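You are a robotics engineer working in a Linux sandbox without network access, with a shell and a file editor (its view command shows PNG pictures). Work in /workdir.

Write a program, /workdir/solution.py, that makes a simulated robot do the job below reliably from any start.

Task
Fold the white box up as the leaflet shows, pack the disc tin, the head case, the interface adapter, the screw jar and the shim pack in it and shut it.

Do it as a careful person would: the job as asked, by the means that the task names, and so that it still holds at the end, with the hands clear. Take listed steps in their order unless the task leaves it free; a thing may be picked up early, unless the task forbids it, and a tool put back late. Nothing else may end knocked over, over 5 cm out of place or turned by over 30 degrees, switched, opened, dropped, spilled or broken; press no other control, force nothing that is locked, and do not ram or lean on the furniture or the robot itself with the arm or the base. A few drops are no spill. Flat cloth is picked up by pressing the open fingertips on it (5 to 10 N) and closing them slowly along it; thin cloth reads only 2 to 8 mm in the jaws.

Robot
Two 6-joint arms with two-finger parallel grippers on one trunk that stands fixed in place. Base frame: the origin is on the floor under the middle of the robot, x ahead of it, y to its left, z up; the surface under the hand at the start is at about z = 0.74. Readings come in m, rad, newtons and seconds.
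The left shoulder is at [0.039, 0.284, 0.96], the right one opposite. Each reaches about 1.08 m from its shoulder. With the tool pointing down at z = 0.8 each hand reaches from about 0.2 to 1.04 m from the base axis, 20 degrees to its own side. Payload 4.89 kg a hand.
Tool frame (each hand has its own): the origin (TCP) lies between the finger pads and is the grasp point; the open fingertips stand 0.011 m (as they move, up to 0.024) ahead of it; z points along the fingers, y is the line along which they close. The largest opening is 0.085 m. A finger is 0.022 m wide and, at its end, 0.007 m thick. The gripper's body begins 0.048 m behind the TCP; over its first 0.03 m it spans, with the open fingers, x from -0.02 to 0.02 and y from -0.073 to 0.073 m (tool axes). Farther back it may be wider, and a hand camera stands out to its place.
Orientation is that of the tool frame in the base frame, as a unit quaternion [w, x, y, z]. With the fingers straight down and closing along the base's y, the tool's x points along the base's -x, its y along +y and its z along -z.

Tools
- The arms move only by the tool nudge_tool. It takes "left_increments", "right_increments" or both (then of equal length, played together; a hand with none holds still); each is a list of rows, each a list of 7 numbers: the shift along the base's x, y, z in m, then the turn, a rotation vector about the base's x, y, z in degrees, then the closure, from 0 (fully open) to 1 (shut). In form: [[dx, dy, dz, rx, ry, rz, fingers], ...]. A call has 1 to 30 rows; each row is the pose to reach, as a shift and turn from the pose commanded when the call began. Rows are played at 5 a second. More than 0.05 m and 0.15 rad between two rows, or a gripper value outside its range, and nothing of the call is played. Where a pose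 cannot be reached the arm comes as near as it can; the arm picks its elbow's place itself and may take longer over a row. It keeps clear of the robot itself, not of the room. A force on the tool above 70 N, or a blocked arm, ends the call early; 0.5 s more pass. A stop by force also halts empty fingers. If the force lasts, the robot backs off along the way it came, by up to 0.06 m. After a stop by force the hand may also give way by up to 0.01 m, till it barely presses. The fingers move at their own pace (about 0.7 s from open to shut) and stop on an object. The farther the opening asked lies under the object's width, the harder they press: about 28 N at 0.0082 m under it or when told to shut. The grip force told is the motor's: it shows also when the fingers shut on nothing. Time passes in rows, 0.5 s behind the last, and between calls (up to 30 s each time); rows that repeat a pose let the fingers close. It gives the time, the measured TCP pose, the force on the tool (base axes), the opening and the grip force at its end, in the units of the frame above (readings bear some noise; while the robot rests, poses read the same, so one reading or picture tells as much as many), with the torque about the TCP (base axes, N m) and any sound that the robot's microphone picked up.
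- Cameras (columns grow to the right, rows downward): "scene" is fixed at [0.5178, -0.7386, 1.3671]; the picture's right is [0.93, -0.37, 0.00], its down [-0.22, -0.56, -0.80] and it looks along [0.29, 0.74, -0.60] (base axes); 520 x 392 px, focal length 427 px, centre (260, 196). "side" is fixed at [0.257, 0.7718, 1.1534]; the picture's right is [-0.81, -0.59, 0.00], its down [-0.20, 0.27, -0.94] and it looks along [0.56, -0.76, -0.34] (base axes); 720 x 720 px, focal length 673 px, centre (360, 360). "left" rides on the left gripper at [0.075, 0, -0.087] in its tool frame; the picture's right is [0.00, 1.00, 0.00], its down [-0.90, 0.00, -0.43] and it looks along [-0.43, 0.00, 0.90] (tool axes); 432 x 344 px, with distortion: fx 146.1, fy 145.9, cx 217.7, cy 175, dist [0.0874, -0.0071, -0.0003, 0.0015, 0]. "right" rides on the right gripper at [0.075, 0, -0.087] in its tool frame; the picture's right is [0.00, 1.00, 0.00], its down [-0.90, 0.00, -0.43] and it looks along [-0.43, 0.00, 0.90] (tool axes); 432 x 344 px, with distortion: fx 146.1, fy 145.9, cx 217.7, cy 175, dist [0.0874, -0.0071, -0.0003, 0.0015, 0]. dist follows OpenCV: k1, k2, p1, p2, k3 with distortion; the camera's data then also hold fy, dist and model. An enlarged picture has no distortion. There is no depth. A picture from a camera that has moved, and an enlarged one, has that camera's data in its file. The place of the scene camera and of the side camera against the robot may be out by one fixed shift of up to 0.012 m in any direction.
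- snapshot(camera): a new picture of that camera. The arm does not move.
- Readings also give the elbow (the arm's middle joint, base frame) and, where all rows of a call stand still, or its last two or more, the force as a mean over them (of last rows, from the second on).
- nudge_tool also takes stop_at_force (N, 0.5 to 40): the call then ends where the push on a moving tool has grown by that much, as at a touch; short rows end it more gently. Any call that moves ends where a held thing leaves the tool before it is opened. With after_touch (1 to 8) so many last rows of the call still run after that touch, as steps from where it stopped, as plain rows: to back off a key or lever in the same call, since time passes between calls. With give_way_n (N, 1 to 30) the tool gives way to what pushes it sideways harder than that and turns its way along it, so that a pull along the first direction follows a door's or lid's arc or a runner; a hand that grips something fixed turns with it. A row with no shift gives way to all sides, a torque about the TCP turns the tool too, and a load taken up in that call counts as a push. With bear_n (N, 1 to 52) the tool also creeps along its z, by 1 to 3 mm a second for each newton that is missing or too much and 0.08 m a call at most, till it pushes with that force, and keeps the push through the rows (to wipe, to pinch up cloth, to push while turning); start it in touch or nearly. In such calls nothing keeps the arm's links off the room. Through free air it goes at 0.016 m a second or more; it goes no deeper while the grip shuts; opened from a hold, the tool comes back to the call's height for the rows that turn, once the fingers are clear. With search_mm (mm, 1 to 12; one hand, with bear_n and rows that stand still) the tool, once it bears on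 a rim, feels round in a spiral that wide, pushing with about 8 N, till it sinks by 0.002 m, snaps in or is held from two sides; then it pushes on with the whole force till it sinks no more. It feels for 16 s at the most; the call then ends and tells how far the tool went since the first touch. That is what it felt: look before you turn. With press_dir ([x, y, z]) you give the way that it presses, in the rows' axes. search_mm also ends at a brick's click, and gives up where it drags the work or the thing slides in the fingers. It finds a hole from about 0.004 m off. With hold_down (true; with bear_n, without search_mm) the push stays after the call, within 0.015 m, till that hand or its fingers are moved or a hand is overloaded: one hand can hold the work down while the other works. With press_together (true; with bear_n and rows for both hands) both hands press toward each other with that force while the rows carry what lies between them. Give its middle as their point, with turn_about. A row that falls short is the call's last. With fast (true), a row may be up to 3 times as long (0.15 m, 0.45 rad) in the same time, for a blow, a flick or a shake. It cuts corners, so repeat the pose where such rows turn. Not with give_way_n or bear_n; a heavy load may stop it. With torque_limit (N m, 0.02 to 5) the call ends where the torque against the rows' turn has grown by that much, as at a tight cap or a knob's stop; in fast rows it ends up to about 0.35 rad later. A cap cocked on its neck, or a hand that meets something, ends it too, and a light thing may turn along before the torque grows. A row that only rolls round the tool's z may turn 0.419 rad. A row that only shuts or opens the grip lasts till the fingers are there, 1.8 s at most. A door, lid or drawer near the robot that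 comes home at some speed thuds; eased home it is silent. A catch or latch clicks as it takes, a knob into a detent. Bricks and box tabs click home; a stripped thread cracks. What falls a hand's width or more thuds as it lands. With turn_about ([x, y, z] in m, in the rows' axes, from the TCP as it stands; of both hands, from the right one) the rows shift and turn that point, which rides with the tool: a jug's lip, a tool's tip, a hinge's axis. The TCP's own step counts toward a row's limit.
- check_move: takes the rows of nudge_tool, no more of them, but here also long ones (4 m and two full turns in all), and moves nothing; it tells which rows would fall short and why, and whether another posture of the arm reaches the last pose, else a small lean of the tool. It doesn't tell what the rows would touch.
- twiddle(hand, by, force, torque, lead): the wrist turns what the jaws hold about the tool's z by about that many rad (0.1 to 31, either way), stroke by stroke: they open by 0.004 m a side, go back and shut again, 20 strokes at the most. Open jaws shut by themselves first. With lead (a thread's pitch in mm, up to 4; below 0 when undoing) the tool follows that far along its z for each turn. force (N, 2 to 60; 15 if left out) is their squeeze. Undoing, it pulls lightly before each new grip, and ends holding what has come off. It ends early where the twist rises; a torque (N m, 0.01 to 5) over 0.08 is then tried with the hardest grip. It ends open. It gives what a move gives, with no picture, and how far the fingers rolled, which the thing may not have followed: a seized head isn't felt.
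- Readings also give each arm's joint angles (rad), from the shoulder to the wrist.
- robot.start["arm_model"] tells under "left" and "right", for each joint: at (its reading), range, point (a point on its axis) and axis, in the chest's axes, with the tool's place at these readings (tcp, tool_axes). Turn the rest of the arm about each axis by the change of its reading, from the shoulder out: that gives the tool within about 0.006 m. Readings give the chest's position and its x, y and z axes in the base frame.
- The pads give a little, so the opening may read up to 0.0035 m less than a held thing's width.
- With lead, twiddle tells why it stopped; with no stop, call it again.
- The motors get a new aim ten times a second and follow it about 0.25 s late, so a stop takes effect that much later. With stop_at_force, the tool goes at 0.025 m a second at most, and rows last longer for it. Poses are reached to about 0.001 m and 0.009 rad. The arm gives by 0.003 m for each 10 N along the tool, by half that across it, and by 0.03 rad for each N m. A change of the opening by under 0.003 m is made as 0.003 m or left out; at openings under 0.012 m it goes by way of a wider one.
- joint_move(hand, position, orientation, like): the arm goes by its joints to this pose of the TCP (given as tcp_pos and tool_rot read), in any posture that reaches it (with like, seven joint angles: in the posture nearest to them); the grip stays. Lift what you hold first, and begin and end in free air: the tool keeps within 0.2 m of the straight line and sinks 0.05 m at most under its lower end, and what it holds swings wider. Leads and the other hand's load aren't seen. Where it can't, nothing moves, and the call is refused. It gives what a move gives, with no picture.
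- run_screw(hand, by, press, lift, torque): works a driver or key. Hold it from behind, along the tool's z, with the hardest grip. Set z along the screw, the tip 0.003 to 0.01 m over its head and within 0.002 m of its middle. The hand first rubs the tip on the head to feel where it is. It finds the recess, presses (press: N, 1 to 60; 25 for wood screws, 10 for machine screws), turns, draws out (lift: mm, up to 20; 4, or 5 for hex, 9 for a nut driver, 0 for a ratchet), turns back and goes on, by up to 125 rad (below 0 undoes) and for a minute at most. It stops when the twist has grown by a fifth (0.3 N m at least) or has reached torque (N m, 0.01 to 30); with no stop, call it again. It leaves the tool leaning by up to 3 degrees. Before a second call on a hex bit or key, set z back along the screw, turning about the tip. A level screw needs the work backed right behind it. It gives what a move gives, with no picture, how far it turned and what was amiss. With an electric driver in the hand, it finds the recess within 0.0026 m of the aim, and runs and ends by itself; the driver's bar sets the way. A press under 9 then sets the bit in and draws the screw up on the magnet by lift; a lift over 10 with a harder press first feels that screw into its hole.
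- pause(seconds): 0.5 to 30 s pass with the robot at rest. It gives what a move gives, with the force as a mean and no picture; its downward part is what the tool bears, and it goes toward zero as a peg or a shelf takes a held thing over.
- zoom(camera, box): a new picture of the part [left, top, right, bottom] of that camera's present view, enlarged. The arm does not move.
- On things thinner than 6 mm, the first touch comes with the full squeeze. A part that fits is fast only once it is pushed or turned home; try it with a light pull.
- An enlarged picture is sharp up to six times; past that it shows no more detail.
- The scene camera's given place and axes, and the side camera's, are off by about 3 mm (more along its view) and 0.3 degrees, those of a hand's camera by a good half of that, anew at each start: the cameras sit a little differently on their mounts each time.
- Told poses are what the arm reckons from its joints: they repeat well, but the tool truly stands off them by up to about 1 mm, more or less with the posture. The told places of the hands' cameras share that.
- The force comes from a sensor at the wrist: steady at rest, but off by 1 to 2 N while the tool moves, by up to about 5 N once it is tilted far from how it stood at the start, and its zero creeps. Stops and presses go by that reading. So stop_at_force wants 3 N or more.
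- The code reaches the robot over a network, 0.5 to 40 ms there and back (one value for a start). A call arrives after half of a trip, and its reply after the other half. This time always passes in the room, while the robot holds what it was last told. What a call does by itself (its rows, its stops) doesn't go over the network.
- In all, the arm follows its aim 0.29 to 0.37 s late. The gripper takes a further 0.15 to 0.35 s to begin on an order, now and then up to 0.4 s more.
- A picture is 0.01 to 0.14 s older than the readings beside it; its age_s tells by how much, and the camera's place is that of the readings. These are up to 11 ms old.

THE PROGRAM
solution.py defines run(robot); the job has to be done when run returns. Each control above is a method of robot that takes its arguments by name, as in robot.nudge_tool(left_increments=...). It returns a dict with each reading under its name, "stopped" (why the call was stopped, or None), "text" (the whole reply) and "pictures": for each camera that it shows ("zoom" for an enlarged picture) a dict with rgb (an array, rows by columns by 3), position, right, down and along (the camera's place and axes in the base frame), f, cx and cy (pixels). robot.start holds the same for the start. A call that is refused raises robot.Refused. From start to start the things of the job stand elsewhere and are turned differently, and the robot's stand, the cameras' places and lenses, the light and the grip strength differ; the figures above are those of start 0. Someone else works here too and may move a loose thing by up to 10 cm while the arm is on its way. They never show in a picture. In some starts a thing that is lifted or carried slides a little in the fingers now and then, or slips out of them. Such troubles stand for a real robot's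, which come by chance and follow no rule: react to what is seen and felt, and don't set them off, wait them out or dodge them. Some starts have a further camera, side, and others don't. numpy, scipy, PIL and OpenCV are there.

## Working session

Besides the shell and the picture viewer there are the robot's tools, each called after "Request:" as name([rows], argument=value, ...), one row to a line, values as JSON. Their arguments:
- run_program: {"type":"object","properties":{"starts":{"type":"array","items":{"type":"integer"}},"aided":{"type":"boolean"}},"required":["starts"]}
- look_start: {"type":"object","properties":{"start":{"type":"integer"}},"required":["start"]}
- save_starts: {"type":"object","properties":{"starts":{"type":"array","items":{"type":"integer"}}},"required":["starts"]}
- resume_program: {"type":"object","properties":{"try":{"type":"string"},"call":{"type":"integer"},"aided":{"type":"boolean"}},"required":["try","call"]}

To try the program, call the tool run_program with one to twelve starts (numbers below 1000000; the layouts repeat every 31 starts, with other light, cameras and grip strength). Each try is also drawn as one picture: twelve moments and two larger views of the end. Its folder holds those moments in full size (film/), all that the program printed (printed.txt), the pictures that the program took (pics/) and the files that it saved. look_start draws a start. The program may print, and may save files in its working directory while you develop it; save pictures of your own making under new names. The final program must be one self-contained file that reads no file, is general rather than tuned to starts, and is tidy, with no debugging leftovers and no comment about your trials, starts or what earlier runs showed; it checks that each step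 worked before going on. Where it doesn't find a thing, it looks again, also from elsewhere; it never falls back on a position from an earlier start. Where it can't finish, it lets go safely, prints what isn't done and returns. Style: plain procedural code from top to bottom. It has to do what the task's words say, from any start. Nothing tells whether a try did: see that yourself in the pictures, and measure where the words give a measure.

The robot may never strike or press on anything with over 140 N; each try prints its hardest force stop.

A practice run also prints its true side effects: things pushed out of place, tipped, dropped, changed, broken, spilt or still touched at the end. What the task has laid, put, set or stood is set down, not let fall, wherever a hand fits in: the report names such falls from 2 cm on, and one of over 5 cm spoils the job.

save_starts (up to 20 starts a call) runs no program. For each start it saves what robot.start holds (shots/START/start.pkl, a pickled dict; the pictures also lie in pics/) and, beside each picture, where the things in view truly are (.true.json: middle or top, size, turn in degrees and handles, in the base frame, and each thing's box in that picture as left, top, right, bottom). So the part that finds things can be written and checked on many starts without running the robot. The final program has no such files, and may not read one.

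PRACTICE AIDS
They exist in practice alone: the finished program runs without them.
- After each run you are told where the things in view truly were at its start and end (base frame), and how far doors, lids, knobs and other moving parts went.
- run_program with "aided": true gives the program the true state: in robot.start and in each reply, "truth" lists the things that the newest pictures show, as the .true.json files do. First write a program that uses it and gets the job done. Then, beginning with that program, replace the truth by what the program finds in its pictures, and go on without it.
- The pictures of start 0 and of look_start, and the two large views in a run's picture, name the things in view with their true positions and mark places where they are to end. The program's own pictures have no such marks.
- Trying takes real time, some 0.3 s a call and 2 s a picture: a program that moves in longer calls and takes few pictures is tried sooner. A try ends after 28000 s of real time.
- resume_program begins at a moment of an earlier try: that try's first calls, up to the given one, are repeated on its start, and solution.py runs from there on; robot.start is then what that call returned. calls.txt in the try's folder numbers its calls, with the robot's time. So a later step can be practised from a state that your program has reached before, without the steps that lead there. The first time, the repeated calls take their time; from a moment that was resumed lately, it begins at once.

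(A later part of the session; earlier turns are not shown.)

```bash
cd /workdir; rm -f src/_res.py src_044/_res.py src_039/_res.py; cat src/a_core.py src/dev_head.py
```

```text
"""Fold the white box, pack the five kit parts in it and shut it.

Lengths are in mm and angles in degrees. The work frame is the robot's base frame lifted to the
bench top, and mirrored where the blank lies the other way round, so that the box's front always
faces the hand F and its lid the hand B. The box frame has its origin in the middle of the box's
floor, y toward the lid and x away from the robot.
"""
import re
from types import SimpleNamespace

import cv2
import numpy as np
from scipy.optimize import least_squares
from scipy.spatial.transform import Rotation

F, B = -1, 1
X, Y, UP = np.eye(3)
DOWN = np.diag([-1.0, 1.0, -1.0])
BENCH_TOP = np.array([0, 0, 740.0])
SHOULDER = {hand: np.array([60, 420 * hand, 220.0]) for hand in (F, B)}
OPEN, SHUT = 85.0, 0.0
LENS = np.array([75.0, 0, -87])
TIP = (0, 0, 24)
TIP_CORNERS = np.array([[x, y, z] for x in (-11.0, 11.0) for y, z in ((-6, 24), (6, 24), (-13, 18), (13, 18))])

S = SimpleNamespace()


class Failed(Exception):
    """A step that could not be done."""


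def require(result, trouble):
    if not result:
        raise Failed(trouble)
    return result


# ---------------------------------------------------------------- geometry

def unit(v):
    return np.asarray(v, float) / np.linalg.norm(v)


def turn(axis, degrees):
    return Rotation.from_rotvec(np.radians(degrees) * axis).as_matrix()


def blend(R0, R1, share):
    return Rotation.from_rotvec(Rotation.from_matrix(R1 @ R0.T).as_rotvec() * share).as_matrix() @ R0


def angle_between(R0, R1):
    return np.degrees(Rotation.from_matrix(R1 @ R0.T).magnitude())


def heading(azimuth):
    return turn(UP, azimuth) @ X


def rise(u, degrees):
    """The level direction u, raised by an angle."""
    return u * np.cos(np.radians(degrees)) + UP * np.sin(np.radians(degrees))


def orient(z, x):
    z = unit(z)
    x = unit(x - z * (z @ x))
    return np.stack([x, np.cross(z, x), z], 1)


def lean(azimuth, tilt, camera=-1):
    """Tool with its wrist leaning toward an azimuth, the camera on its upper (1) or lower (-1) side."""
    u = heading(azimuth)
    return orient(-rise(u, 90 - tilt), camera * rise(u, 180 - tilt))


def slant(azimuth, tilt, camera=1):
    """Like lean, but rolled so that the fingers' flat side lies along a crease that runs in y."""
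    z = -rise(heading(azimuth), 90 - tilt)
    x = np.cross(z, Y)
    return orient(z, camera * x * np.sign(x[2]))


def upper_tip(R):
    return 11 * np.sign(R[2, 0]), 0, 24


def lower_tip(R):
    return -11 * np.sign(R[2, 0]), 0, 24


def tip_length(width):
    """How far the fingertips stand ahead of the TCP at an opening."""
    return np.sqrt(57 ** 2 - max(width / 2 - 6, 0) ** 2) - 33


def joints(hand, p, R):
    """The wrist's bend and roll for a pose, the arm's stretch (1 is straight) and the wrist's radius."""
    wrist = p - 242 * R[:, 2] - SHOULDER[hand]
    radius = np.hypot(*wrist[:2])
    u = heading(np.degrees(np.arctan2(wrist[1], wrist[0]) + hand * np.arcsin(min(1, 134 / radius))))
    link = unit(np.cross(R[:, 2], np.cross(UP, u)))
    end = wrist - 100 * link
    roll = np.degrees(np.arctan2(np.cross(link, R[:, 0]) @ R[:, 2], -link @ R[:, 0]))
    return roll, np.hypot(end @ u, end[2]) / 817, radius


def reachable(hand, p, R):
    roll, stretch, radius = joints(hand, p, R)
    return abs(roll) < 168 and stretch < 0.985 and radius > 305


def within_reach(hand, p, R):
    """The pose, leaned about the fingertips toward the shoulder if the arm is too short for it."""
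    tip = p + R @ TIP
    axis = unit(np.cross(R[:, 2], tip - SHOULDER[hand]))
    for angle in np.arange(0, 30, 0.25):
        leaned = turn(axis, angle) @ R
        if joints(hand, tip - leaned @ TIP, leaned)[1] < 0.99:
            break
    return tip - leaned @ TIP, leaned


# ---------------------------------------------------------------- readings and moves

def side(hand):
    return 'left' if hand * S.mirror[1] > 0 else 'right'


def pose(hand):
    w, x, y, z = S.reply[side(hand) + '_tool_rot']
    R = Rotation.from_quat([x, y, z, w]).as_matrix() * np.outer(S.mirror, S.mirror)
    return 1000 * S.mirror * S.reply[side(hand) + '_tcp_pos'] - BENCH_TOP, R


def force(hand):
    """The force on the tool, in the box's axes."""
    return S.axes.T @ (S.mirror * S.reply[side(hand) + '_ft_force'])


def opening(hand):
    return 1000 * S.reply[side(hand) + '_opening']


def set_box(x, y, yaw):
    S.box = np.array([x, y, yaw])
    S.origin, S.axes = np.array([x, y, 0.0]), turn(UP, yaw)


def spot(*P):
    """A point of the box frame in the work frame."""
    return S.origin + S.axes @ P


def at(P, R, point=TIP, width=None):
    """The waypoint that puts a point of the tool on P; P and R are in the box frame."""
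    return spot(*(P - R @ point)), S.axes @ R, width


def shifted(hand, shift, width=None):
    return pose(hand)[0] + S.axes @ shift, None, width


def jaws(width):
    return None, None, width


def rows_for(paths, step):
    """Cut the hands' waypoints (position, orientation, opening; None keeps one) into rows of equal number."""
    last = {hand: (*pose(hand), S.width[side(hand)]) for hand in paths}
    rows = {hand: [] for hand in paths}
    for points in zip(*paths.values()):
        goal = {hand: [old if new is None else new for old, new in zip(last[hand], point)]
                for hand, point in zip(paths, points)}
        goal = {hand: (*within_reach(hand, p, R), width) for hand, (p, R, width) in goal.items()}
        count = max(max(np.linalg.norm(goal[hand][0] - last[hand][0]) / step,
                        angle_between(last[hand][1], goal[hand][1]) / 8.3, 1) for hand in paths)
        for hand, (p, R, width) in goal.items():
            for t in np.linspace(0, 1, int(np.ceil(count)) + 1)[1:]:
                rows[hand].append((last[hand][0] + t * (p - last[hand][0]), blend(last[hand][1], R, t), width))
        last = goal
    return rows


def increment(base, row):
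    shift = S.mirror * (row[0] - base[0]) / 1000
    rotation = Rotation.from_matrix(row[1] @ base[1].T * np.outer(S.mirror, S.mirror)).as_rotvec()
    return [float(v) for v in (*shift, *np.degrees(rotation), np.clip(1 - row[2] / OPEN, 0, 1))]


def play(paths, step=45, carrying=False, **options):
    """Move the hands through their waypoints, `step` mm a row. Returns why it was stopped, or None."""
    rows = rows_for(paths, step)
    base = {hand: pose(hand) for hand in paths}
    while any(rows.values()):
        count = min(30, *map(len, rows.values()))
        while any(angle_between(base[hand][1], row[1]) > 165 for hand in rows for row in rows[hand][:count]):
            count -= 1
        increments = {side(hand) + '_increments': [increment(base[hand], row) for row in rows[hand][:count]] for hand in rows}
        S.reply = S.robot.nudge_tool(**increments, **options)
        stopped, text = S.reply['stopped'], S.reply['text']
        S.clicks += sum(line.count('click') for line in text.split('\n') if line.startswith('heard'))
        last_row = re.search(r'(?:stopped in|as far as the arm can:) row (\d+)', text)
        if last_row:
            count = np.clip(int(last_row.group(1)) - bool(stopped), 1, count)
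        for hand in rows:
            base[hand], S.width[side(hand)] = rows[hand][count - 1], rows[hand][count - 1][2]
            del rows[hand][:count]
        if stopped and (carrying or 'held thing left' not in stopped):
            return stopped
        if stopped or last_row:
            rows, base = rows_for(rows, step + 1), {hand: pose(hand) for hand in paths}
    return None


def wait(seconds):
    S.reply = S.robot.pause(seconds=seconds)


def flight(hand, p, R, width=None, height=230):
    """Waypoints to a pose by way of a safe height, rolling the wrist within its range."""
    p0, R0 = pose(hand)
    high0, high = (q + UP * max(0, height - q[2]) for q in (p0, p))
    roll = joints(hand, high, R)[0] - joints(hand, high0, R0)[0]
    halfway = blend(R0 @ turn(UP, -roll / 2), R @ turn(UP, roll / 2), 0.5)
    return [(high0, R0, None), ((high0 + high) / 2, halfway, width), (high, R, width), (p, R, width)]


def park(*hands):
    """Take hands out of the way, unless they are there already."""
    places = {hand: np.array([560, 400 * hand, 260.0]) for hand in hands}
    paths = {hand: flight(hand, p, DOWN) for hand, p in places.items() if np.linalg.norm(pose(hand)[0] - p) > 10}
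    if paths:
        play(paths)


# ---- DEV ONLY
import pickle
_log=open('log.txt','w')
def log(*a): _log.write(' '.join(map(str,a))+'\n'); _log.flush()
np.set_printoptions(suppress=True,precision=1,linewidth=200)
T={}; PICS=[]; STATES={}
class Spy:
    def __init__(s,r):
        s.r=r; s.start=r.start; s.Refused=r.Refused; s.n=0; s.take(r.start)
    def take(s,r):
        for t in r.get('truth',[]) or []: T[t['name']]=dict(t,n=s.n)
    def __getattr__(s,k):
        def f(**kw):
            STATES[s.n]={a:(dict(b) if isinstance(b,dict) else list(b) if isinstance(b,list) else b) for a,b in vars(S).items() if a not in('robot','reply','fit')}
            r=getattr(s.r,k)(**kw); s.n+=1; s.take(r)
            ex=[l for l in r['text'].split('\n') if not l.startswith(('time_s','left_','right_','chest','left joints','right joints','stops so far'))]
            if k in('nudge_tool','pause') and (ex or r['stopped']): log('  #',s.n,str(ex)[:220])
            if k in('zoom','snapshot'): PICS.append(dict(n=s.n,k=k,kw=kw,reply={a:b for a,b in {**S.reply,**r}.items() if a!='truth'},truth={a:dict(b) for a,b in T.items()},tag=getattr(S,'tag',''),state=(S.mirror.copy(),S.box.copy())))
            return r
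        return f
def dump():
    pickle.dump(PICS,open('pics.pkl','wb')); pickle.dump(STATES,open('states.pkl','wb'))
def true_box():
    b=T['white box']; return 1000*b['centre'][0],1000*b['centre'][1]*S.mirror[1],(b['yaw'] if S.mirror[1]>0 else (180-b['yaw']+180)%360-180)
def angles():
    b=T.get('white box')
    if not b: return ''
    return '%s t%s '%(np.round(true_box()).astype(int),b['tilt'])+','.join('%s %.0f%s'%(''.join(w[0].upper()+w[1:2] for w in n[10:].split()),t['now'],'' if t['n']>=S.robot.n-1 else '?') for n,t in sorted(T.items()) if 'now' in t and abs(t['now'])>1.9 and not any(k in n for k in getattr(S,'hide',())))
def show(tag,*hs):
    s='[%d] %s'%(S.robot.n,tag)
    for h in hs: s+=' %s%s F%s w%.1f g%.0f'%('FB'[h>0],np.round(S.axes.T@(pose(h)[0]-S.origin)).astype(int),np.round(force(h)).astype(int),opening(h),S.reply[side(h)+'_grip_force'])
    log(s,angles())
```

```bash
cd /workdir; cat src/d_fold.py
```

```text
# ---------------------------------------------------------------- helpers for folding

HOLD_POSE = {F: lean(-90, 20), B: lean(90, 20)}
OVER_FRONT_WALL = lean(-90, 36)
CREEP_S = 7
PUSHES = 7, 16, 20


def view_from_above(hand, y, spots=(-70, 70), roll=0, height=320):
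    """Pictures across the box at some y, from above that place."""
    play({hand: flight(hand, *at((-10, y, height), turn(UP, roll) @ DOWN, LENS))})
    return look(hand, [spot(x, y, 0) for x in spots], 125)


def calibrate():
    """Look at the flat blank with each wrist rolled three ways, to learn how the cameras sit on the hands."""
    views = []
    for hand, y in ((F, -80), (B, 200)):
        park(-hand)
        for roll in (80, -80, 0):
            views += view_from_above(hand, y, roll=roll)
    found = fit_box(views, FRONT_EDGES + SIDE_EDGES + LID_EDGES, calibrate=True)
    show('calibrated %s %s %s %.2f'%(S.box,S.mount['left'],S.mount['right'],np.median(abs(S.fit[0]))))  #D
    return found


def relocate(hand, y, edges, height=3):
    """Find the box anew by some of its edges. Returns the views, or None if it does not show there."""
    before = S.box
    for shift in (0, 25 * hand):
        views = view_from_above(hand, y + shift)
        for reach in (10, 25):
            if fit_box(views, edges, reach, height):
                show('relocated %s %d'%(S.box,len(S.fit[0])))  #D
                return views
            set_box(*before)
    return None


def look_at_lid():
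    return require(relocate(B, 170, LID_EDGES), 'the box was lost from sight')


def look_at_front():
    return require(relocate(F, -130, FRONT_EDGES + LID_EDGES), 'the box was lost from sight')


def look_into_box():
    park(B)
    return require(relocate(F, -25, OPEN_RIM, 50), 'the box was lost from sight')


def hold(hand, P, R=None):
    """Press the box's floor on the bench with shut fingers, and keep pressing."""
    R = HOLD_POSE[hand] if R is None else R
    play({hand: [at(P + z * UP, R, lower_tip(R), SHUT) for z in (70, 22)]})
    play({hand: [at(P + UP, R, lower_tip(R))]}, step=6)
    play({hand: [jaws(None)] * 4}, bear_n=25, hold_down=True, press_dir=[0, 0, -1])
    show('held',hand)  #D
    require(force(hand)[2] > 12, 'the box could not be held down')


def front(degrees):
    return rise(-Y, degrees)


def back(degrees):
    return rise(Y, degrees)


def on_lid(wall, lid, along, inward=0, x=0):
    """A point of the lid, with the back wall and the lid raised to these angles from the bench."""
    return np.array([x, 76.5, 1.5]) + 48 * back(wall) + along * back(lid) + inward * back(lid + 90)


def pushing(P, R, direction):
    """The waypoint at which shut fingertips, pushing in a direction, touch a panel at P."""
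    P = P - direction * (max(TIP_CORNERS @ R.T @ direction) - 24 * R[:, 2] @ direction)
    P[2] = max(P[2], 5 + 24 * R[2, 2] - min(TIP_CORNERS @ R[2]))
    return at(P, R, width=SHUT)


def finger_at(P, R, width, which):
    """The waypoint that puts the inner edge of one fingertip (-1 or 1 along the tool's y) on P."""
    return at(P, R, (0, which * width / 2, tip_length(width)), width)


# ---------------------------------------------------------------- leaflet step 2: the side walls

def side_arc(outward, R, angles):
    """Shut fingertips that swing a side wall through some angles."""
    points = []
    for angle in angles:
        n = rise(outward, angle + 90)
        stand_off = 1.5 + max(TIP_CORNERS @ R.T @ n) - R @ upper_tip(R) @ n
        points.append(at(86.5 * outward + [0, 30, 1.5] + 36 * rise(outward, angle) - stand_off * n, R, upper_tip(R)))
    return points


def crease_side(outward, R, start):
    """Fold a side wall far over and keep it there, so that it springs back to about upright."""
    play({B: side_arc(outward, R, np.linspace(start, 152, int((152 - start) / 8) + 2))}, step=10)
    wait(CREEP_S)
    show('side',B)  #D
    play({B: side_arc(outward, R, np.linspace(146, 60, 7)) + [at(130 * outward + [0, 30, 100], R, upper_tip(R))]})


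def fold_far_side():
    """Tip the blank up by its overhang, so that a finger gets under the far side."""
    R, tipper = slant(55, 53), HOLD_POSE[F]
    play({F: flight(F, *at([-105, 0, 90], tipper, lower_tip(tipper), SHUT)),
          B: flight(B, *at([138, 30, 110], R, upper_tip(R), SHUT))})
    play({F: [at([-105, 0, 12], tipper, lower_tip(tipper))], B: [at([138, 30, 60], R, upper_tip(R))]})
    play({F: [at([-105, 0, -12], tipper, lower_tip(tipper))]}, step=5)
    show('seesaw',F)  #D
    play({B: [at([136, 30, 25], R, upper_tip(R)), at([118, 30, 20], R, upper_tip(R))]}, step=15)
    play({F: [at([-105, 0, 20], tipper, lower_tip(tipper))]}, step=8)
    hold(F, np.array([10, -40, 3]))
    set_box(*(S.box + [-3.5, 0, 0.7]))
    crease_side(X, R, 35)


def fold_near_side():
    R = slant(140, 48, -1)
    play({B: flight(B, *at([-145, 30, 70], R, upper_tip(R), SHUT)) + [at([-145, 30, -16], R, upper_tip(R))]})
    crease_side(-X, R, -22)


def side_stands(views, sx):
    return shows_brown(views, (94 * sx, 45, 48), (94 * sx, 70, 48), 10)


def fold_sides():
    for _ in range(3):
        prepare()
        S.tag='cal'  #D
        if calibrate():
            S.tag='sides'  #D
            fold_far_side()
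            views = relocate(B, 170, LID_EDGES)
            if views and side_stands(views, 1):
                break
    else:
        raise Failed('the far side wall did not fold up')
    for _ in range(2):
        fold_near_side()
        if side_stands(look_at_lid(), -1):
            return
    raise Failed('the near side wall did not fold up')


# ---------------------------------------------------------------- leaflet step 3: the ears

def fold_ear(hand, sx, over, seconds):
    """Push the ear at the hand's end of a side wall round, low down, where the wall does not give way."""
    start, up_wall, inward = slant(hand * (90 - 45 * sx), 35, sx), rise(sx * X, 82), rise(sx * X, 172)

    def way(angle, lift=0):
        a = np.radians(angle)
        along, n = hand * Y * np.cos(a) + inward * np.sin(a), inward * np.cos(a) - hand * Y * np.sin(a)
        P = np.array([sx * 86.5, hand * 73.2, 1.5 + lift]) + 10 * up_wall + 40 * along - 1.5 * n
        return pushing(P, blend(start, DOWN, np.clip((angle - 20) / 70, 0, 1)), n)

    play({hand: flight(hand, *way(-35, 75), height=100) + [way(-35)]})
    play({hand: [way(angle) for angle in np.r_[-20:50:10, 52:over:12, over]]}, step=12)
    wait(seconds)
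    show('ear',hand)  #D
    play({hand: [way(angle) for angle in (125, 100, 75, 55)] + [way(55, 70)]}, step=30)


def fold_ears(hand, over, seconds):
    left = [-hand, hand]
    for _ in range(2):
        for sx in left:
            fold_ear(hand, sx, over, seconds)
        views = look_at_lid() if hand == B else look_at_front()
        left = [sx for sx in left if not shows_brown(views, (52 * sx, 73 * hand, 46), (76 * sx, 73 * hand, 46), 11)]
        if not left:
            return
    raise Failed('an ear did not fold in')


def hold_with_back_hand():
    P = np.array([20, 48, 3])
    play({B: flight(B, *at(P + 100 * UP, HOLD_POSE[B], width=SHUT), height=130)})
    hold(B, P)


def change_holder():
    """Let B hold the box, to free F for the front."""
    hold_with_back_hand()
    play({F: [shifted(F, 80 * UP)]})
    look_at_front()


# ---------------------------------------------------------------- leaflet steps 4 and 5: the double front wall

def strip_way(wall, curl, out=0, width=None):
    """The jaws on the inner wall, from the overhanging side, with the front wall raised and the rest curled over."""
    along, n = front(wall + curl), front(wall + curl + 90)
    P = np.array([-65 - out, -76.7, 1.5]) + 48 * front(wall) + 6.8 * front(wall + curl - min(13, curl / 2)) + 26 * along
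    return at(P, orient(X - 0.36 * along - 0.47 * max(0, 1 - (wall + curl) / 85) * n, -along), width=width)


def swing_strip(*corners, count=5):
    play({F: [strip_way(*angles) for a, b in zip(corners, corners[1:]) for angles in np.linspace(a, b, count + 1)[1:]]}, step=12)


def curl_strip():
    """Curl the held inner wall far over. Returns whether the crease at the front wall's top took the bend.

    Of the two creases there, the first to give takes it all; a push of the wall against its stop picks this one.
    """
    idle = force(F)[1]
    for push in PUSHES:
        wall = 88
        while wall < 100 and idle - force(F)[1] < push:
            wall += 1
            play({F: [strip_way(wall, 4)]})
            show('push wall %d'%wall,F)  #D
        swing_strip((wall, 4), (wall + 0.5, 35))
        show('curl',F)  #D
        swing_strip((wall + 0.5, 35), (70, 52), (45, 78), (20, 112), (8, 140), count=4)
        show('creased %.1f'%((pose(F)[0] - strip_way(8, 140)[0]) @ S.axes[:, 1]),F)  #D
        if (pose(F)[0] - strip_way(8, 140)[0]) @ S.axes[:, 1] > -3.5:
            return True
        swing_strip((8, 140), (45, 78), (88, 4), count=8)
    return False


def crease_front_wall():
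    """Take the front strip where it overhangs, raise the wall and curl the inner wall over it."""
    p, R, width = strip_way(0, 0, 40, 27)
    play({F: [at([-100, -160, 200], DOWN, width=width), (p + 70 * UP, R, None), (p, R, None), strip_way(0, 0)]})
    show('fork',F)  #D
    swing_strip((0, 0), (88, 0), count=12)
    play({F: [strip_way(88, 0, width=SHUT)] * 3})
    show('gripped',F)  #D
    creased = 0.8 < opening(F) < 8 and curl_strip()
    if creased:
        wait(5)
        swing_strip((8, 140), (30, 88), count=6)
    last = (30, 88) if creased else (88, 4)
    play({F: [strip_way(*last, width=30)] * 3 + [strip_way(*last, 55)]})
    show('let go',F)  #D
    require(creased, 'the front wall could not be creased')


def close_front_wall():
    """Raise the front wall with one finger and roll the inner wall down behind it with the other.

    A front wall that is pushed past upright wedges between the side walls, so it is kept a little short of that.
    """
    def way(y, z, tilt, width):
        return finger_at([0, y, z], turn(X, tilt) @ DOWN, width, -1)

    def vee(curl, short):
        inner = (np.array([0, -76.7, 49.5]) + 6.8 * front(90 + min(curl, 90))
                 + np.interp(curl, [100, 125, 140], [23, 28, 38]) * front(90 + curl)
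                 + np.interp(curl, [64, 90, 120, 135], [-1.5, 2.5, 2.5, 0]) * front(180 + curl))
        outer = np.array([0, -76.7 - np.interp(curl, [118, 135], [short, 0]), np.interp(curl, [64, 90, 120, 140], [34, 31, 28, 19])])
        span = inner - outer
        return way(*outer[1:], np.degrees(np.arctan2(span[2], span[1])), np.linalg.norm(span))

    play({F: [shifted(F, 80 * UP, OPEN), way(-150, 60, 40, OPEN), way(-135, 14, 40, OPEN)]})
    raising = [way(*(np.array([0, -76.7, 1.5]) + 33 * front(a) - 0.5 * front(a + 90))[1:], np.interp(a, [54, 87], [40, 52]), OPEN)
               for a in (30, 42, 54, 64, 72, 80, 84)]
    play({F: raising + [way(-80.5, 34, 52, width) for width in range(80, 54, -5)]}, step=8)
    for short in (2, 3.5, 5, 6.5):
        play({F: [way(-79 - short, 34, 52, width) for width in (50, 45)] + [vee(60, short)]}, step=8)
        show('nested',F)  #D
        curl = 60
        while curl < 118 and force(F)[2] < 16:
            play({F: [vee(curl + more, short) for more in (7, 14, 20)]}, step=6)
            curl += 20
            show('close %d'%curl,F)  #D
        if force(F)[2] < 16:
            break
        play({F: [vee(angle, short + 2) for angle in range(curl - 10, 59, -10)]}, step=8)
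    else:
        raise Failed('the inner wall jammed')
    for curls in ((124, 129), (133, 137, 140)):
        play({F: [vee(curl, short) for curl in curls]}, step=6)
        show('close %d'%curls[-1],F)  #D
    play({F: [way(-78.5, z, 0, 33) for z in (15, 10, 5.5)]}, step=6)
    show('low',F,B)  #D
    play({B: [shifted(B, 30 * Y + 90 * UP)]})
    for widths in ((29, 26), (22, 19), (16, 13), (10, 6)):
        play({F: [way(min(-78.5, -73.3 - width / 2), np.interp(width, [10, 28], [8.5, 5.5]), 0, width)
                  for width in widths]}, step=6)
    play({F: [jaws(SHUT)] * 3})
    show('pinched',F)  #D


def pinch_front_wall():
    """Keep pinching while the creases give way. If the grip is too weak, hold the box and pull as well."""
    for _ in range(5):
        if opening(F) > 11:
            wait(2)
    if opening(F) > 11:
        hold_with_back_hand()
        for _ in range(4):
            if opening(F) > 11:
                play({F: [shifted(F, -2 * Y)] * 8})
        play({B: [shifted(B, 30 * Y + 90 * UP)]})
    show('pinch end',F)  #D
    pinched = 6 < opening(F) < 21
    play({F: [jaws(34 if pinched else OPEN)] * 3 + [shifted(F, 22 * Y + 10 * UP, OPEN)] * 3
          + [shifted(F, 22 * Y + 90 * UP), shifted(F, 130 * UP - 100 * Y)]})
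    require(pinched, 'the inner wall did not roll over')


def lock_tabs():
    """Squeeze the foot of the double wall between both hands till its two tabs click into their slots."""
    inner, outer = lean(90, 15), lean(-90, 35)

    def both(x, y_inner, y_outer, lift=0):
        return {B: [at([x, y_inner, 11 + lift], inner, upper_tip(inner), SHUT)],
                F: [at([x, y_outer, 15 + lift], outer, upper_tip(outer), SHUT)]}

    for x in (0, 30, -30):
        if S.clicks >= 2:
            break
        look_at_lid()
        play({hand: flight(hand, *points[0], height=130) for hand, points in both(x, -20, -100, 70).items()})
        play(both(x, -20, -92))
        play(both(x, -54, -81), step=10)
        idle = force(B)[1] - force(F)[1]
        for step in range(8):
            play(both(x, -60 - 3 * step, min(-79 + 1.3 * step, -73)), step=2)
            show('squeeze %d'%S.clicks,F,B)  #D
            if force(B)[1] - force(F)[1] - idle > (40 if S.clicks >= 2 else 66):
                break
        play(both(x, -50, -92))
        play(both(x, -40, -120, 90))
    require(S.clicks, 'the tabs did not click into their slots')


def press_tabs_home():
    look_at_lid()
    play({F: flight(F, *at([0, -73.3, 62], DOWN, width=SHUT), height=130)})
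    play({F: [at([0, -73.3, 52], DOWN)]}, step=3)
    play({F: [jaws(None)] * 12}, bear_n=20, press_dir=[0, 0, -1])
    show('wall top',F)  #D
    height = pose(F)[0][2] - TIP[2]
    play({F: [shifted(F, 40 * UP)]})
    require(45 < height < 54, 'the front wall does not stand as it should')


# ---------------------------------------------------------------- leaflet steps 6 and 7: back wall, lid, flap, wings

LID_REST = 51, 100


def lid_way(lid, out=0):
    """Shut fingertips under the lid when it is raised to an angle; they come from its overhanging wing."""
    R = lean(np.interp(lid, [30, 100], [112, 90]), np.interp(lid, [55, 100, 170], [60, 58, 25]))
    P = on_lid(min(lid - np.clip(lid / 3, 0, 8), 90), lid, np.interp(lid, [0, 40, 120], [108, 100, 125]),
               -np.interp(lid, [0, 30, 100], [29, 14, 10]), np.interp(lid, [85, 115], [-100, 0]))
    return at(P + out * np.array([-0.8, 0.6, 0]), R, width=SHUT)


def get_under_lid():
    p, R, _ = lid_way(-2, 42)
    play({B: [(p + 140 * UP, R, SHUT), (p, R, None), lid_way(-1)]})


def hold_over_front_wall():
    P = np.array([0, -14, 3])
    play({F: flight(F, *at(P + 90 * UP, OVER_FRONT_WALL, width=SHUT), height=130)})
    hold(F, P, OVER_FRONT_WALL)


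def leave_over_front_wall():
    p, R = pose(F)
    play({F: [(p - 100 * R[:, 2], None, None), at([0, -190, 130], OVER_FRONT_WALL)]})


def tuck_flap(lid_pose):
    """B lowers the lid; F turns the flap in so that it passes behind the front wall. Returns whether it did."""
    R = lean(-90, 50)

    def finger(y, z=70):
        return at([0, y, z], R, upper_tip(R), SHUT)

    play({F: [finger(-130, 100), finger(-85)]})
    play({B: [lid_pose(lid) for lid in (154, 158, 161)]}, step=12)
    show('flap above',B)  #D
    play({F: [finger(-63.5)]}, step=6)
    show('flap in',F)  #D
    blocked = play({B: [lid_pose(166.5)]}, step=5, stop_at_force=15)
    show('flap down',F,B)  #D
    play({F: [finger(-90, 75), finger(-160, 130)]})
    return not blocked


def raise_back_wall():
    get_under_lid()
    play({B: [lid_way(lid) for lid in range(4, 89, 4)]}, step=20)
    show('plate up',B)  #D
    play({B: [lid_way(lid) for lid in range(80, 19, -10)] + [lid_way(20, 60)]}, step=30)
    show('plate rest',B)  #D


def crease_flap():
    """Take the flap from above, bend it up, and press it flat on the lid with the bench behind it."""
    def way(lid, flap, out=0, width=None):
        return at(on_lid(lid, lid, 143.1) + (22 + out) * back(lid + flap), orient(-back(lid + flap), -X), width=width)

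    def press(flap, width, lift=0):
        P = on_lid(0, 0, 143.1) + np.interp(flap, [108, 150], [24, 31]) * back(flap) - 1.5 * back(flap + 90)
        P[2] = max(P[2], 6.5)
        tilt = min(18, np.degrees(np.arcsin((P[2] - 6.5) / 70)))
        return finger_at(P + lift * UP, turn(X, tilt) @ DOWN, width, 1)

    play({B: [shifted(B, 80 * (Y + UP), OPEN), way(32, 0, 60), way(32, 0)]})
    play({B: [way(32, 0, width=SHUT)] * 3})
    show('flap grip',B)  #D
    require(0.8 < opening(B) < 8, 'the flap could not be gripped')
    play({B: [way(np.interp(flap, [0, 90], [32, 0.3]), flap) for flap in np.linspace(0, 108, 19)]}, step=15)
    show('flap up',B)  #D
    play({B: [press(108, width) for width in range(10, 65, 6)]})
    play({B: [press(flap, 64) for flap in range(112, 167, 6)]})
    wait(CREEP_S)
    show('flap pressed',B)  #D
    play({B: [press(flap, 64) for flap in range(156, 99, -14)] + [press(100, 64, 110)]})
    require(shows_brown(view_from_above(B, 200, [0]), (-30, 292, 0), (30, 292, 0), 2), 'the flap did not stay bent')
    show('flap rest')  #D


def crease_lid():
    """Swing the lid down on the box once, so that back wall and lid stay up afterwards."""
    get_under_lid()
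    play({B: [lid_way(lid) for lid in (*range(4, 123, 4), 122)]}, step=20)
    show('lid up',B)  #D
    leave_over_front_wall()
    play({B: [lid_way(lid) for lid in range(126, 155, 4)]}, step=20)
    if tuck_flap(lambda lid: lid_way(lid + 2)):
        play({B: [lid_way(lid) for lid in range(170, 179, 2)]}, step=20)
    wait(CREEP_S)
    show('lid down',B)  #D
    p, R, _ = lid_way(100)
    play({B: [lid_way(lid) for lid in range(164, 99, -8)] + [(p + S.axes @ [0, 120, -20], None, None)]}, step=20)
    views = view_from_above(B, 200, [0])
    require(shows_brown(views, (-30, 150, 0), (30, 150, 0), 2), 'the lid did not stay up')


def crease_wing(sx):
    """Take a wing loosely from above and turn it in."""
    def way(angle, width=None, lift=0):
        along = sx * X * np.cos(np.radians(angle)) + back(LID_REST[1] + 90) * np.sin(np.radians(angle))
        return at(on_lid(*LID_REST, 98 + lift, 0, sx * 82.2) + 31 * along, orient(-back(LID_REST[1]), -sx * along), width=width)

    play({B: flight(B, *way(0, 60, 80), height=270) + [way(0)]})
    play({B: [way(0, width=SHUT)] * 3})
    show('wing grip',B)  #D
    require(0.8 < opening(B) < 8, 'a wing could not be gripped')
    play({B: [way(0, 8.5)] * 3 + [way(angle) for angle in np.linspace(0, 84, 11)]})
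    wait(3)
    show('wing',B)  #D
    play({B: [way(angle) for angle in np.linspace(84, 48, 5)] + [way(48, 21)] * 2 + [way(48, None, 80)]})
    show('wing rest',B)  #D


def fold_box():
    fold_sides()
    S.tag='ears'  #D
    fold_ears(B, 168, 5)
    change_holder()
    fold_ears(F, 152, 3)
    S.tag='front'; S.hide=('back','ear','side')  #D
    S.clicks = 0
    crease_front_wall()
    close_front_wall()
    pinch_front_wall()
    lock_tabs()
    press_tabs_home()
    S.tag='lid'; S.hide=('front','side','inner','top','ear')  #D
    hold_over_front_wall()
    raise_back_wall()
    crease_flap()
    crease_lid()
    S.tag='walls'  #D
    look_into_box()
    hold_over_front_wall()
    for sx in (-1, 1):
        crease_wing(sx)
    park(B)
    leave_over_front_wall()
    S.folded = True
```

```bash
cd /workdir; cat src/b_vision.py
```

```text
# ---------------------------------------------------------------- pictures

def as_view(hand, data):
    """A picture of a hand's camera: its colours, and the camera's data in the work frame."""
    rgb = np.asarray(data['rgb'], np.float32)
    logs = np.log(cv2.GaussianBlur(rgb, (0, 0), 1.0) + 8)
    light = (rgb.mean(2) / 255) ** 2.2
    view = SimpleNamespace(
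        side=side(hand), tool=pose(hand)[1], size=np.array(rgb.shape[1::-1]),
        planes=np.dstack([logs[..., 0] - logs[..., 1], logs[..., 2] - logs[..., 1], light]),
        told_place=1000 * S.mirror * data['position'] - BENCH_TOP,
        told_axes=S.mirror * [data['right'], data['down'], data['along']],
        focal=np.array([data['f'], data.get('fy', data['f'])]), centre=np.array([data['cx'], data['cy']]),
        dist=data.get('dist', np.zeros(5)))
    apply_mount(view)
    return view


def apply_mount(view):
    """Correct a view's camera by what is known of its shift (mm) and twist (mrad) on the hand."""
    shift, twist = S.mount[view.side].reshape(2, 3) @ view.tool.T
    view.place = view.told_place + shift
    view.axes = view.told_axes @ Rotation.from_rotvec(twist / 1000).as_matrix().T


def project(view, P):
    d = (P - view.place) @ view.axes.T
    x, y = d[..., 0] / np.maximum(d[..., 2], 1), d[..., 1] / np.maximum(d[..., 2], 1)
    k1, k2, p1, p2, _ = view.dist
    r2 = np.minimum(x * x + y * y, 6)
    k = 1 + k1 * r2 + k2 * r2 ** 2
    return view.centre + view.focal * np.stack([x * k + 2 * p1 * x * y + p2 * (r2 + 2 * x * x),
                                                y * k + 2 * p2 * x * y + p1 * (r2 + 2 * y * y)], -1)


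def sample(view, P):
    """Redness, blueness (both against the bench's) and brightness at points; NaN where they are out of sight."""
    pixels = project(view, P).reshape(-1, P.shape[-2], 2).astype(np.float32) - 0.5
    values = cv2.remap(view.planes, pixels[..., 0], pixels[..., 1], cv2.INTER_LINEAR,
                       borderValue=(np.nan,) * 3).reshape(P.shape)
    ray = (P - view.place) @ view.tool
    values[ray[..., 0] < -0.55 * ray[..., 2]] = np.nan
    return values - [*S.bench_colour[view.side], 0]


def look(hand, spots, radius):
    """Enlarged pictures of the squares around some spots."""
    wait(0.5)
    whole = as_view(hand, S.robot.snapshot(camera=side(hand))['pictures'][side(hand)])
    views = []
    for spot in spots:
        pixels = project(whole, spot + radius * np.array([X + Y, X - Y, Y - X, -X - Y]))
        low, high = np.clip(pixels.min(0), 0, whole.size), np.clip(pixels.max(0), 0, whole.size)
        if min(high - low) > 16:
            reply = S.robot.zoom(camera=side(hand), box=[int(v) for v in (*low, *high)])
            views.append(as_view(hand, reply['pictures']['zoom']))
    return views


def grid(x0, x1, y0, y1, cell, z):
    xs, ys = np.meshgrid(np.arange(x0, x1, cell), np.arange(y0, y1, cell), indexing='ij')
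    return np.dstack([xs, ys, np.full(xs.shape, z)]).astype(float)


def is_bench(colours):
    return np.hypot(colours[..., 0], colours[..., 1]) < 0.085


def is_grey(colours):
    return np.hypot(colours[..., 0] + 0.13, colours[..., 1] - 0.135) < 0.095


def disc(radius):
    return cv2.getStructuringElement(cv2.MORPH_ELLIPSE, (2 * int(radius) + 1,) * 2)


def clearance(taken, cell):
    """Each cell's distance from the nearest taken one."""
    return cell * cv2.distanceTransform((~taken).astype(np.uint8), cv2.DIST_L2, 5)


def trace(view, points, normals, reach):
    """Where something pale ends near each point, along its normal. Returns which were found, and where."""
    offsets = np.arange(-reach - 2, reach + 2.01, 0.25)
    across = np.cross(normals, UP)[:, None, None] * np.linspace(-2, 2, 5)[:, None, None]
    colours = sample(view, points[:, None, None] + across + normals[:, None, None] * offsets[:, None]).mean(1)
    light = np.nan_to_num(colours[..., 2], nan=1)
    inner, outer = light[:, :-16], light[:, 16:]
    drop = np.where(is_grey(colours[:, :-16]) & (outer > 0.05 * inner), light[:, 5:-11] - light[:, 11:-5], 0)
    best = drop.argmax(1)
    rows = np.arange(len(points))
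    weights = np.maximum(drop - 0.5 * drop.max(1, keepdims=True), 0) * (abs(np.arange(drop.shape[1]) - best[:, None]) < 9)
    edge = (weights @ offsets[8:-8]) / (weights.sum(1) + 1e-9)
    found = (np.isfinite(colours).all((1, 2)) & (outer[rows, best] < 0.75 * inner[rows, best])
             & (drop[rows, best] > 0.1 * inner[rows, best]) & (abs(edge) < reach - 0.7))
    return found, points + normals * edge[:, None]


# ---------------------------------------------------------------- finding the box

HALF_BLANK = np.array([(0, -177), (30, -177), (31, -180), (64, -180), (65, -177), (81.5, -177), (84, -132.5),
                       (123, -132.5), (132.7, -114), (134.7, -75), (134.7, 75), (132.7, 108), (123, 128), (82, 130),
                       (98, 140), (122, 176), (122, 246), (82, 261), (77, 267), (65, 307.5), (0, 307.5)])
BLANK = np.vstack([HALF_BLANK, HALF_BLANK[-2:0:-1] * [-1, 1]])
FRONT_EDGES = [((3, -177), (25, -177)), ((35, -180.3), (60, -180.3)), ((81.4, -173), (83.5, -137))]
SIDE_EDGES = [((94, -133.2), (119, -133.2)), ((132.7, -110), (132.7, -80)), ((134.7, -70), (134.7, 70)),
              ((132.7, 80), (132.7, 104))]
LID_EDGES = [((122, 180), (122, 242)), ((116, 247.6), (88, 258.6)), ((75.5, 272), (66.7, 303)), ((60, 307.5), (3, 307.5))]
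OPEN_RIM = [((3, -77.7), (82, -77.7)), ((84.5, -62), (84.5, 30))]
SHUT_RIM = [((3, -77.7), (82, -77.7)), ((82.4, -62), (82.4, 66)), ((82, 77.5), (3, 77.5))]


def edge_points(edges):
    """Points and outward normals along straight edges of the box and along their mirror images."""
    points, normals = [], []
    for a, b in np.array(edges, float):
        along = np.linspace(a, b, int(np.linalg.norm(b - a) / 6) + 2)
        for flip in (np.array([1, 1]), np.array([-1, 1])):
            points += [(*(flip * p), 0) for p in along]
            normals += [(*(flip * unit([b[1] - a[1], a[0] - b[0]])), 0)] * len(along)
    return np.array(points), np.array(normals)


def edge_errors(change, sightings):
    """How far the sighted edges lie off the box's, after a change of the box's place and of the two mounts."""
    box, errors = S.box + change[:3], []
    for view, where, points, normals in sightings:
        shift, twist = (change[3:9] if view.side == 'left' else change[9:]).reshape(2, 3) @ view.tool.T
        place, ray = view.place + shift, where - view.place
        ray = ray + np.cross(twist / 1000, ray)
        where = place + ray * (where[:, 2:] - place[2]) / ray[:, 2:]
        errors.append((((where - [box[0], box[1], 0]) @ turn(UP, box[2]) - points) * normals).sum(1))
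    return np.concatenate(errors)


def fit_box(views, edges, reach=10, height=3, calibrate=False):
    """Correct the box's place by level edges at a height. Returns whether enough of them were seen and fit.

    Views from several poses of both hands can correct the cameras' mounts as well.
    """
    points, normals = edge_points(edges)
    free = 15 if calibrate else 3
    for width in (reach, 7, 5):
        sightings = []
        for view in views:
            apply_mount(view)
            P, N = S.origin + points @ S.axes.T, normals @ S.axes.T
            P[:, 2] = height - 3 * (((view.place - P) * N).sum(1) > 0)
            found, where = trace(view, P, N, width)
            sightings.append((view, where[found], points[found], normals[found]))
        if sum(len(sighting[1]) for sighting in sightings) < 25:
            return False
        mounts = np.r_[S.mount['left'], S.mount['right']]

        def cost(q):
            change = np.r_[q, np.zeros(15 - free)]
            errors = edge_errors(change, sightings)
            return np.r_[0.25 * errors / np.sqrt(1 + abs(errors) / 0.5), 0.02 * q[:3], 0.45 * (mounts + change[3:])]

        change = np.r_[least_squares(cost, np.zeros(free), ftol=1e-4).x, np.zeros(15 - free)]
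        good = abs(edge_errors(change, sightings)) < 1.5
        S.fit = edge_errors(change, sightings), sightings  #D
        set_box(*(S.box + change[:3]))
        S.mount = dict(zip(('left', 'right'), (mounts + change[3:]).reshape(2, 6)))
    support = abs(np.concatenate([sighting[3] for sighting in sightings])[good]).sum(0)
    return good.mean() > 0.6 and min(support[:2]) > 8


# ---------------------------------------------------------------- surveying the bench

CELL = 4
MAP = grid(500, 1200, -640, 640, CELL, 0)


def map_index(P):
    cells = np.round((np.asarray(P)[..., :2] - MAP[0, 0, :2]) / CELL).astype(int)
    return tuple(np.moveaxis(np.clip(cells, 0, np.array(MAP.shape[:2]) - 1), -1, 0))


def footprint(outline):
    """The map's cells inside an outline that is given in the work frame."""
    corners = np.round((outline[:, :2] - MAP[0, 0, :2]) / CELL)[:, ::-1].astype(np.int32)
    return cv2.fillPoly(np.zeros(MAP.shape[:2], np.uint8), [corners], 1) > 0


def blank_outline(box):
    return box[:2] + BLANK @ turn(UP, box[2])[:2, :2].T


def learn_bench_colour(views):
    """The bench is the brownest thing that covers much of the view."""
    for name in {view.side for view in views}:
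        S.bench_colour[name] = np.zeros(2)
        colours = np.concatenate([sample(view, MAP[30:110, 40:-40]).reshape(-1, 3) for view in views if view.side == name])
        colours = colours[np.isfinite(colours[:, 0]), :2]
        brown = colours[:, 0] - colours[:, 1]
        S.bench_colour[name] = np.median(colours[abs(brown - np.percentile(brown, 75)) < 0.08], 0)


def bench_edge(views):
    """The bench's near edge as the line x = slope * y + offset."""
    strip, points = grid(480, 720, -480, 480, 2, 0)[:, ::5], []
    for view in views:
        colours = sample(view, strip)
        inside = cv2.blur(is_bench(colours).astype(np.float32), (1, 6))
        outside = cv2.blur((colours[..., 1] - colours[..., 0] > 0.13).astype(np.float32), (1, 6))
        step = inside[6:] + outside[:-6]
        points += [strip[row + 3, column, :2] - [1, 0] for column, row in enumerate(step.argmax(0))
                   if step[row, column] > 1.6 and inside[:row, column].max(initial=0) < 0.6]
    if len(points) < 20:
        return None
    x, y = np.transpose(points)
    near = abs(x - np.median(x)) < 25
    for limit in (10, 5, 3):
        line = np.polyfit(y[near], x[near], 1)
        near = abs(x - np.polyval(line, y)) < limit
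    return line


def match_blank(pale):
    """The place and turn at which the blank's outline fits a map of pale (1) and brown (-1) cells best."""
    best, size = (-np.inf,), 86
    padded = np.pad(pale.astype(np.float32), size)
    for yaw in range(-180, 180, 2):
        corners = np.round(size + blank_outline(np.array([0, 0, yaw])) / CELL)[:, ::-1].astype(np.int32)
        inside = cv2.fillPoly(np.zeros((2 * size + 1,) * 2, np.float32), [corners], 1)
        scores = cv2.matchTemplate(padded, inside - 2 * (cv2.dilate(inside, disc(4)) - inside), cv2.TM_CCORR)
        cell = np.unravel_index(scores.argmax(), scores.shape)
        best = max(best, (scores[cell], *MAP[cell][:2], yaw))
    return best[1:]


def map_bench(views):
    """Find the bench's edge, the blank and the free bench in the views. Returns whether it did."""
    learn_bench_colour(views)
    colours = np.array([sample(view, MAP) for view in views])
    bench, grey = is_bench(colours).any(0), is_grey(colours).any(0)
    S.edge = bench_edge(views)
    if S.edge is None:
        return False
    set_box(*match_blank((1.0 * grey - bench) * (MAP[..., 0] > np.polyval(S.edge, MAP[..., 1]))))
    if not fit_box(views, FRONT_EDGES + SIDE_EDGES + LID_EDGES, 14, calibrate=True):
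        return False
    S.edge = bench_edge(views)
    bench |= clearance(footprint(blank_outline(S.box)), CELL) < 8
    bench &= MAP[..., 0] > np.polyval(S.edge, MAP[..., 1])
    S.bench = cv2.morphologyEx(bench.astype(np.uint8), cv2.MORPH_CLOSE, disc(1)) > 0
    return True


# ---------------------------------------------------------------- finding the parts

def part(name, size, level, colour, place, tilt, grips):
    return SimpleNamespace(name=name, size=size, level=level, colour=colour, place=place, tilt=tilt, grips=grips)


# size: length, width, height; level: the middle height of its coloured body; colour: a test on redness and
# blueness; place and tilt: where it goes in the box and how far the tool leans there, to clear the lid and the
# front wall; grips: whether the jaws may close along (0) or across (90) it there; round parts have none.
PARTS = [
    part('screw jar', (32, 32, 21), 17, lambda r, b: (r < -0.35) & (b < 0.05) & (b > r), (-47, 30), 25, ()),
    part('shim pack', (42, 24, 16), 8, lambda r, b: (r > 0.22) & (b > -0.15) & (b < 0.02 + 0.45 * r), (0, 30), 25, (90,)),
    part('interface adapter', (46, 32, 16), 8, lambda r, b: (r < -0.15) & (b > 0.31), (47, 28), 25, (90,)),
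    part('disc tin', (53, 53, 17), 17, None, (-36, -24), 15, ()),
    part('head case', (48, 36, 18), 15, lambda r, b: (r > 0.08) & (b > 0.13) & (b > 0.55 * r), (38, -30), 15, (0,)),
]


def coloured_blobs(thing, view, cells, colours):
    """Blobs of a part's colour and about its size, as (misfit, x, y, yaw)."""
    mask = cv2.morphologyEx(thing.colour(colours[..., 0], colours[..., 1]).astype(np.uint8), cv2.MORPH_OPEN, disc(1))
    hidden = clearance(np.isnan(colours[..., 0]), 1) < 3
    blobs = []
    for contour in cv2.findContours(cv2.morphologyEx(mask, cv2.MORPH_CLOSE, disc(8)), cv2.RETR_EXTERNAL,
                                    cv2.CHAIN_APPROX_NONE)[0]:
        columns, rows = contour[:, 0].T
        (x, y), sides, yaw = cv2.minAreaRect(cells[rows, columns, :2].astype(np.float32))
        excess = np.sort(sides)[::-1] + 1 - thing.size[:2]
        slope = np.hypot(*(view.place[:2] - [x, y])) / view.place[2]
        if excess.min() > -7 and excess.max() < 7 + 16 * slope and not hidden[rows, columns].any():
            blobs.append((abs(excess).sum() + 10 * slope, x, y, yaw + 90 * (sides[1] > sides[0])))
    return blobs


def ring(inner, outer):
    """A filter that takes the mean between two radii."""
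    radii = np.hypot(*np.mgrid[-40:41, -40:41])
    cells = (radii >= inner) & (radii <= outer)
    return cells / cells.sum()


def grey_discs(thing, view, cells, colours):
    """Grey discs of the tin's size, as (misfit, x, y, yaw). On the white card only its shadow sets it off."""
    radius = thing.size[0] / 2
    scores = cv2.filter2D(is_grey(colours).astype(np.float32), -1, ring(0, radius - 4))
    if cells[0, 0, 2] > thing.level:
        light = np.log(np.nan_to_num(colours[..., 2], nan=0.1) + 0.02)
        scores *= 0.3 + cv2.filter2D(light, -1, ring(radius - 4, radius - 1) - ring(radius + 1, radius + 4))
    else:
        scores -= cv2.filter2D(np.where(is_bench(colours), 0, np.float32(1)), -1, ring(radius + 4.5, radius + 10))
    cell = np.unravel_index(scores.argmax(), scores.shape)
    if scores[cell] < 0.55:
        return []
    centre = cells[cell]
    normals = np.array([heading(azimuth) for azimuth in range(0, 360, 10)])
    for _ in range(2):
        found, where = trace(view, centre + radius * normals, normals, 7)
        found &= (normals @ (view.place - centre) < 0.1 * view.place[2])
        if found.sum() < 10:
            return []
        centre = np.r_[least_squares(lambda c: np.hypot(*(where[found, :2] - c).T) - radius, centre[:2],
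                                     loss='soft_l1', f_scale=0.5).x, centre[2]]
    errors = abs(np.hypot(*(where[found] - centre)[:, :2].T) - radius)
    return [(20 * (1 - scores[cell]), *centre[:2], 0)] if np.median(errors) < 1.2 else []


def blobs_of(thing, view, cells):
    return (coloured_blobs if thing.colour else grey_discs)(thing, view, cells, sample(view, cells))


def find_on_bench(thing, views):
    """The part's x, y and yaw in the view that shows it best, or None."""
    found = []
    for view in views:
        corners = (np.array([[0, 0], [1, 0], [0, 1], [1, 1]]) * view.size - view.centre) / view.focal
        rays = np.c_[corners, np.ones(4)] @ view.axes
        ends = view.place[:2] + rays[:, :2] * view.place[2] / np.maximum(-rays[:, 2:], 0.3)
        low, high = np.maximum(ends.min(0), MAP[0, 0, :2]), np.minimum(ends.max(0), MAP[-1, -1, :2])
        if min(high - low) > 40:
            found += blobs_of(thing, view, grid(low[0], high[0], low[1], high[1], 1, thing.level))
    bench = clearance(S.bench, CELL)
    found = [blob for blob in found if bench[map_index(blob[1:3])] < 45]
    return np.array(min(found)[1:]) if found else None


def find_in_box(thing, views):
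    cells = S.origin + grid(-88, 89, -72, 77, 1, 3 + thing.level) @ S.axes.T
    found = [blob for view in views for blob in blobs_of(thing, view, cells)]
    return np.array(min(found)[1:]) if found else None


def shows_brown(views, start, end, reach):
    """Whether a cut edge of the card, or the bench, shows within reach of most of a line in the box frame."""
    line = np.linspace(start, end, 15)
    across = np.arange(-reach, reach + 0.1, 0.5)[:, None] * unit(np.cross(line[-1] - line[0], UP))
    colours = np.array([sample(view, S.origin + (line[:, None] + across) @ S.axes.T) for view in views])
    log('   brown?',start,np.percentile(np.nan_to_num(colours[..., 0] - colours[..., 1], nan=-1).max((0,2)),[20,40,80]).round(2).tolist())  #D
    return (colours[..., 0] - colours[..., 1] > -0.09).any((0, 2)).mean() > 0.6
```

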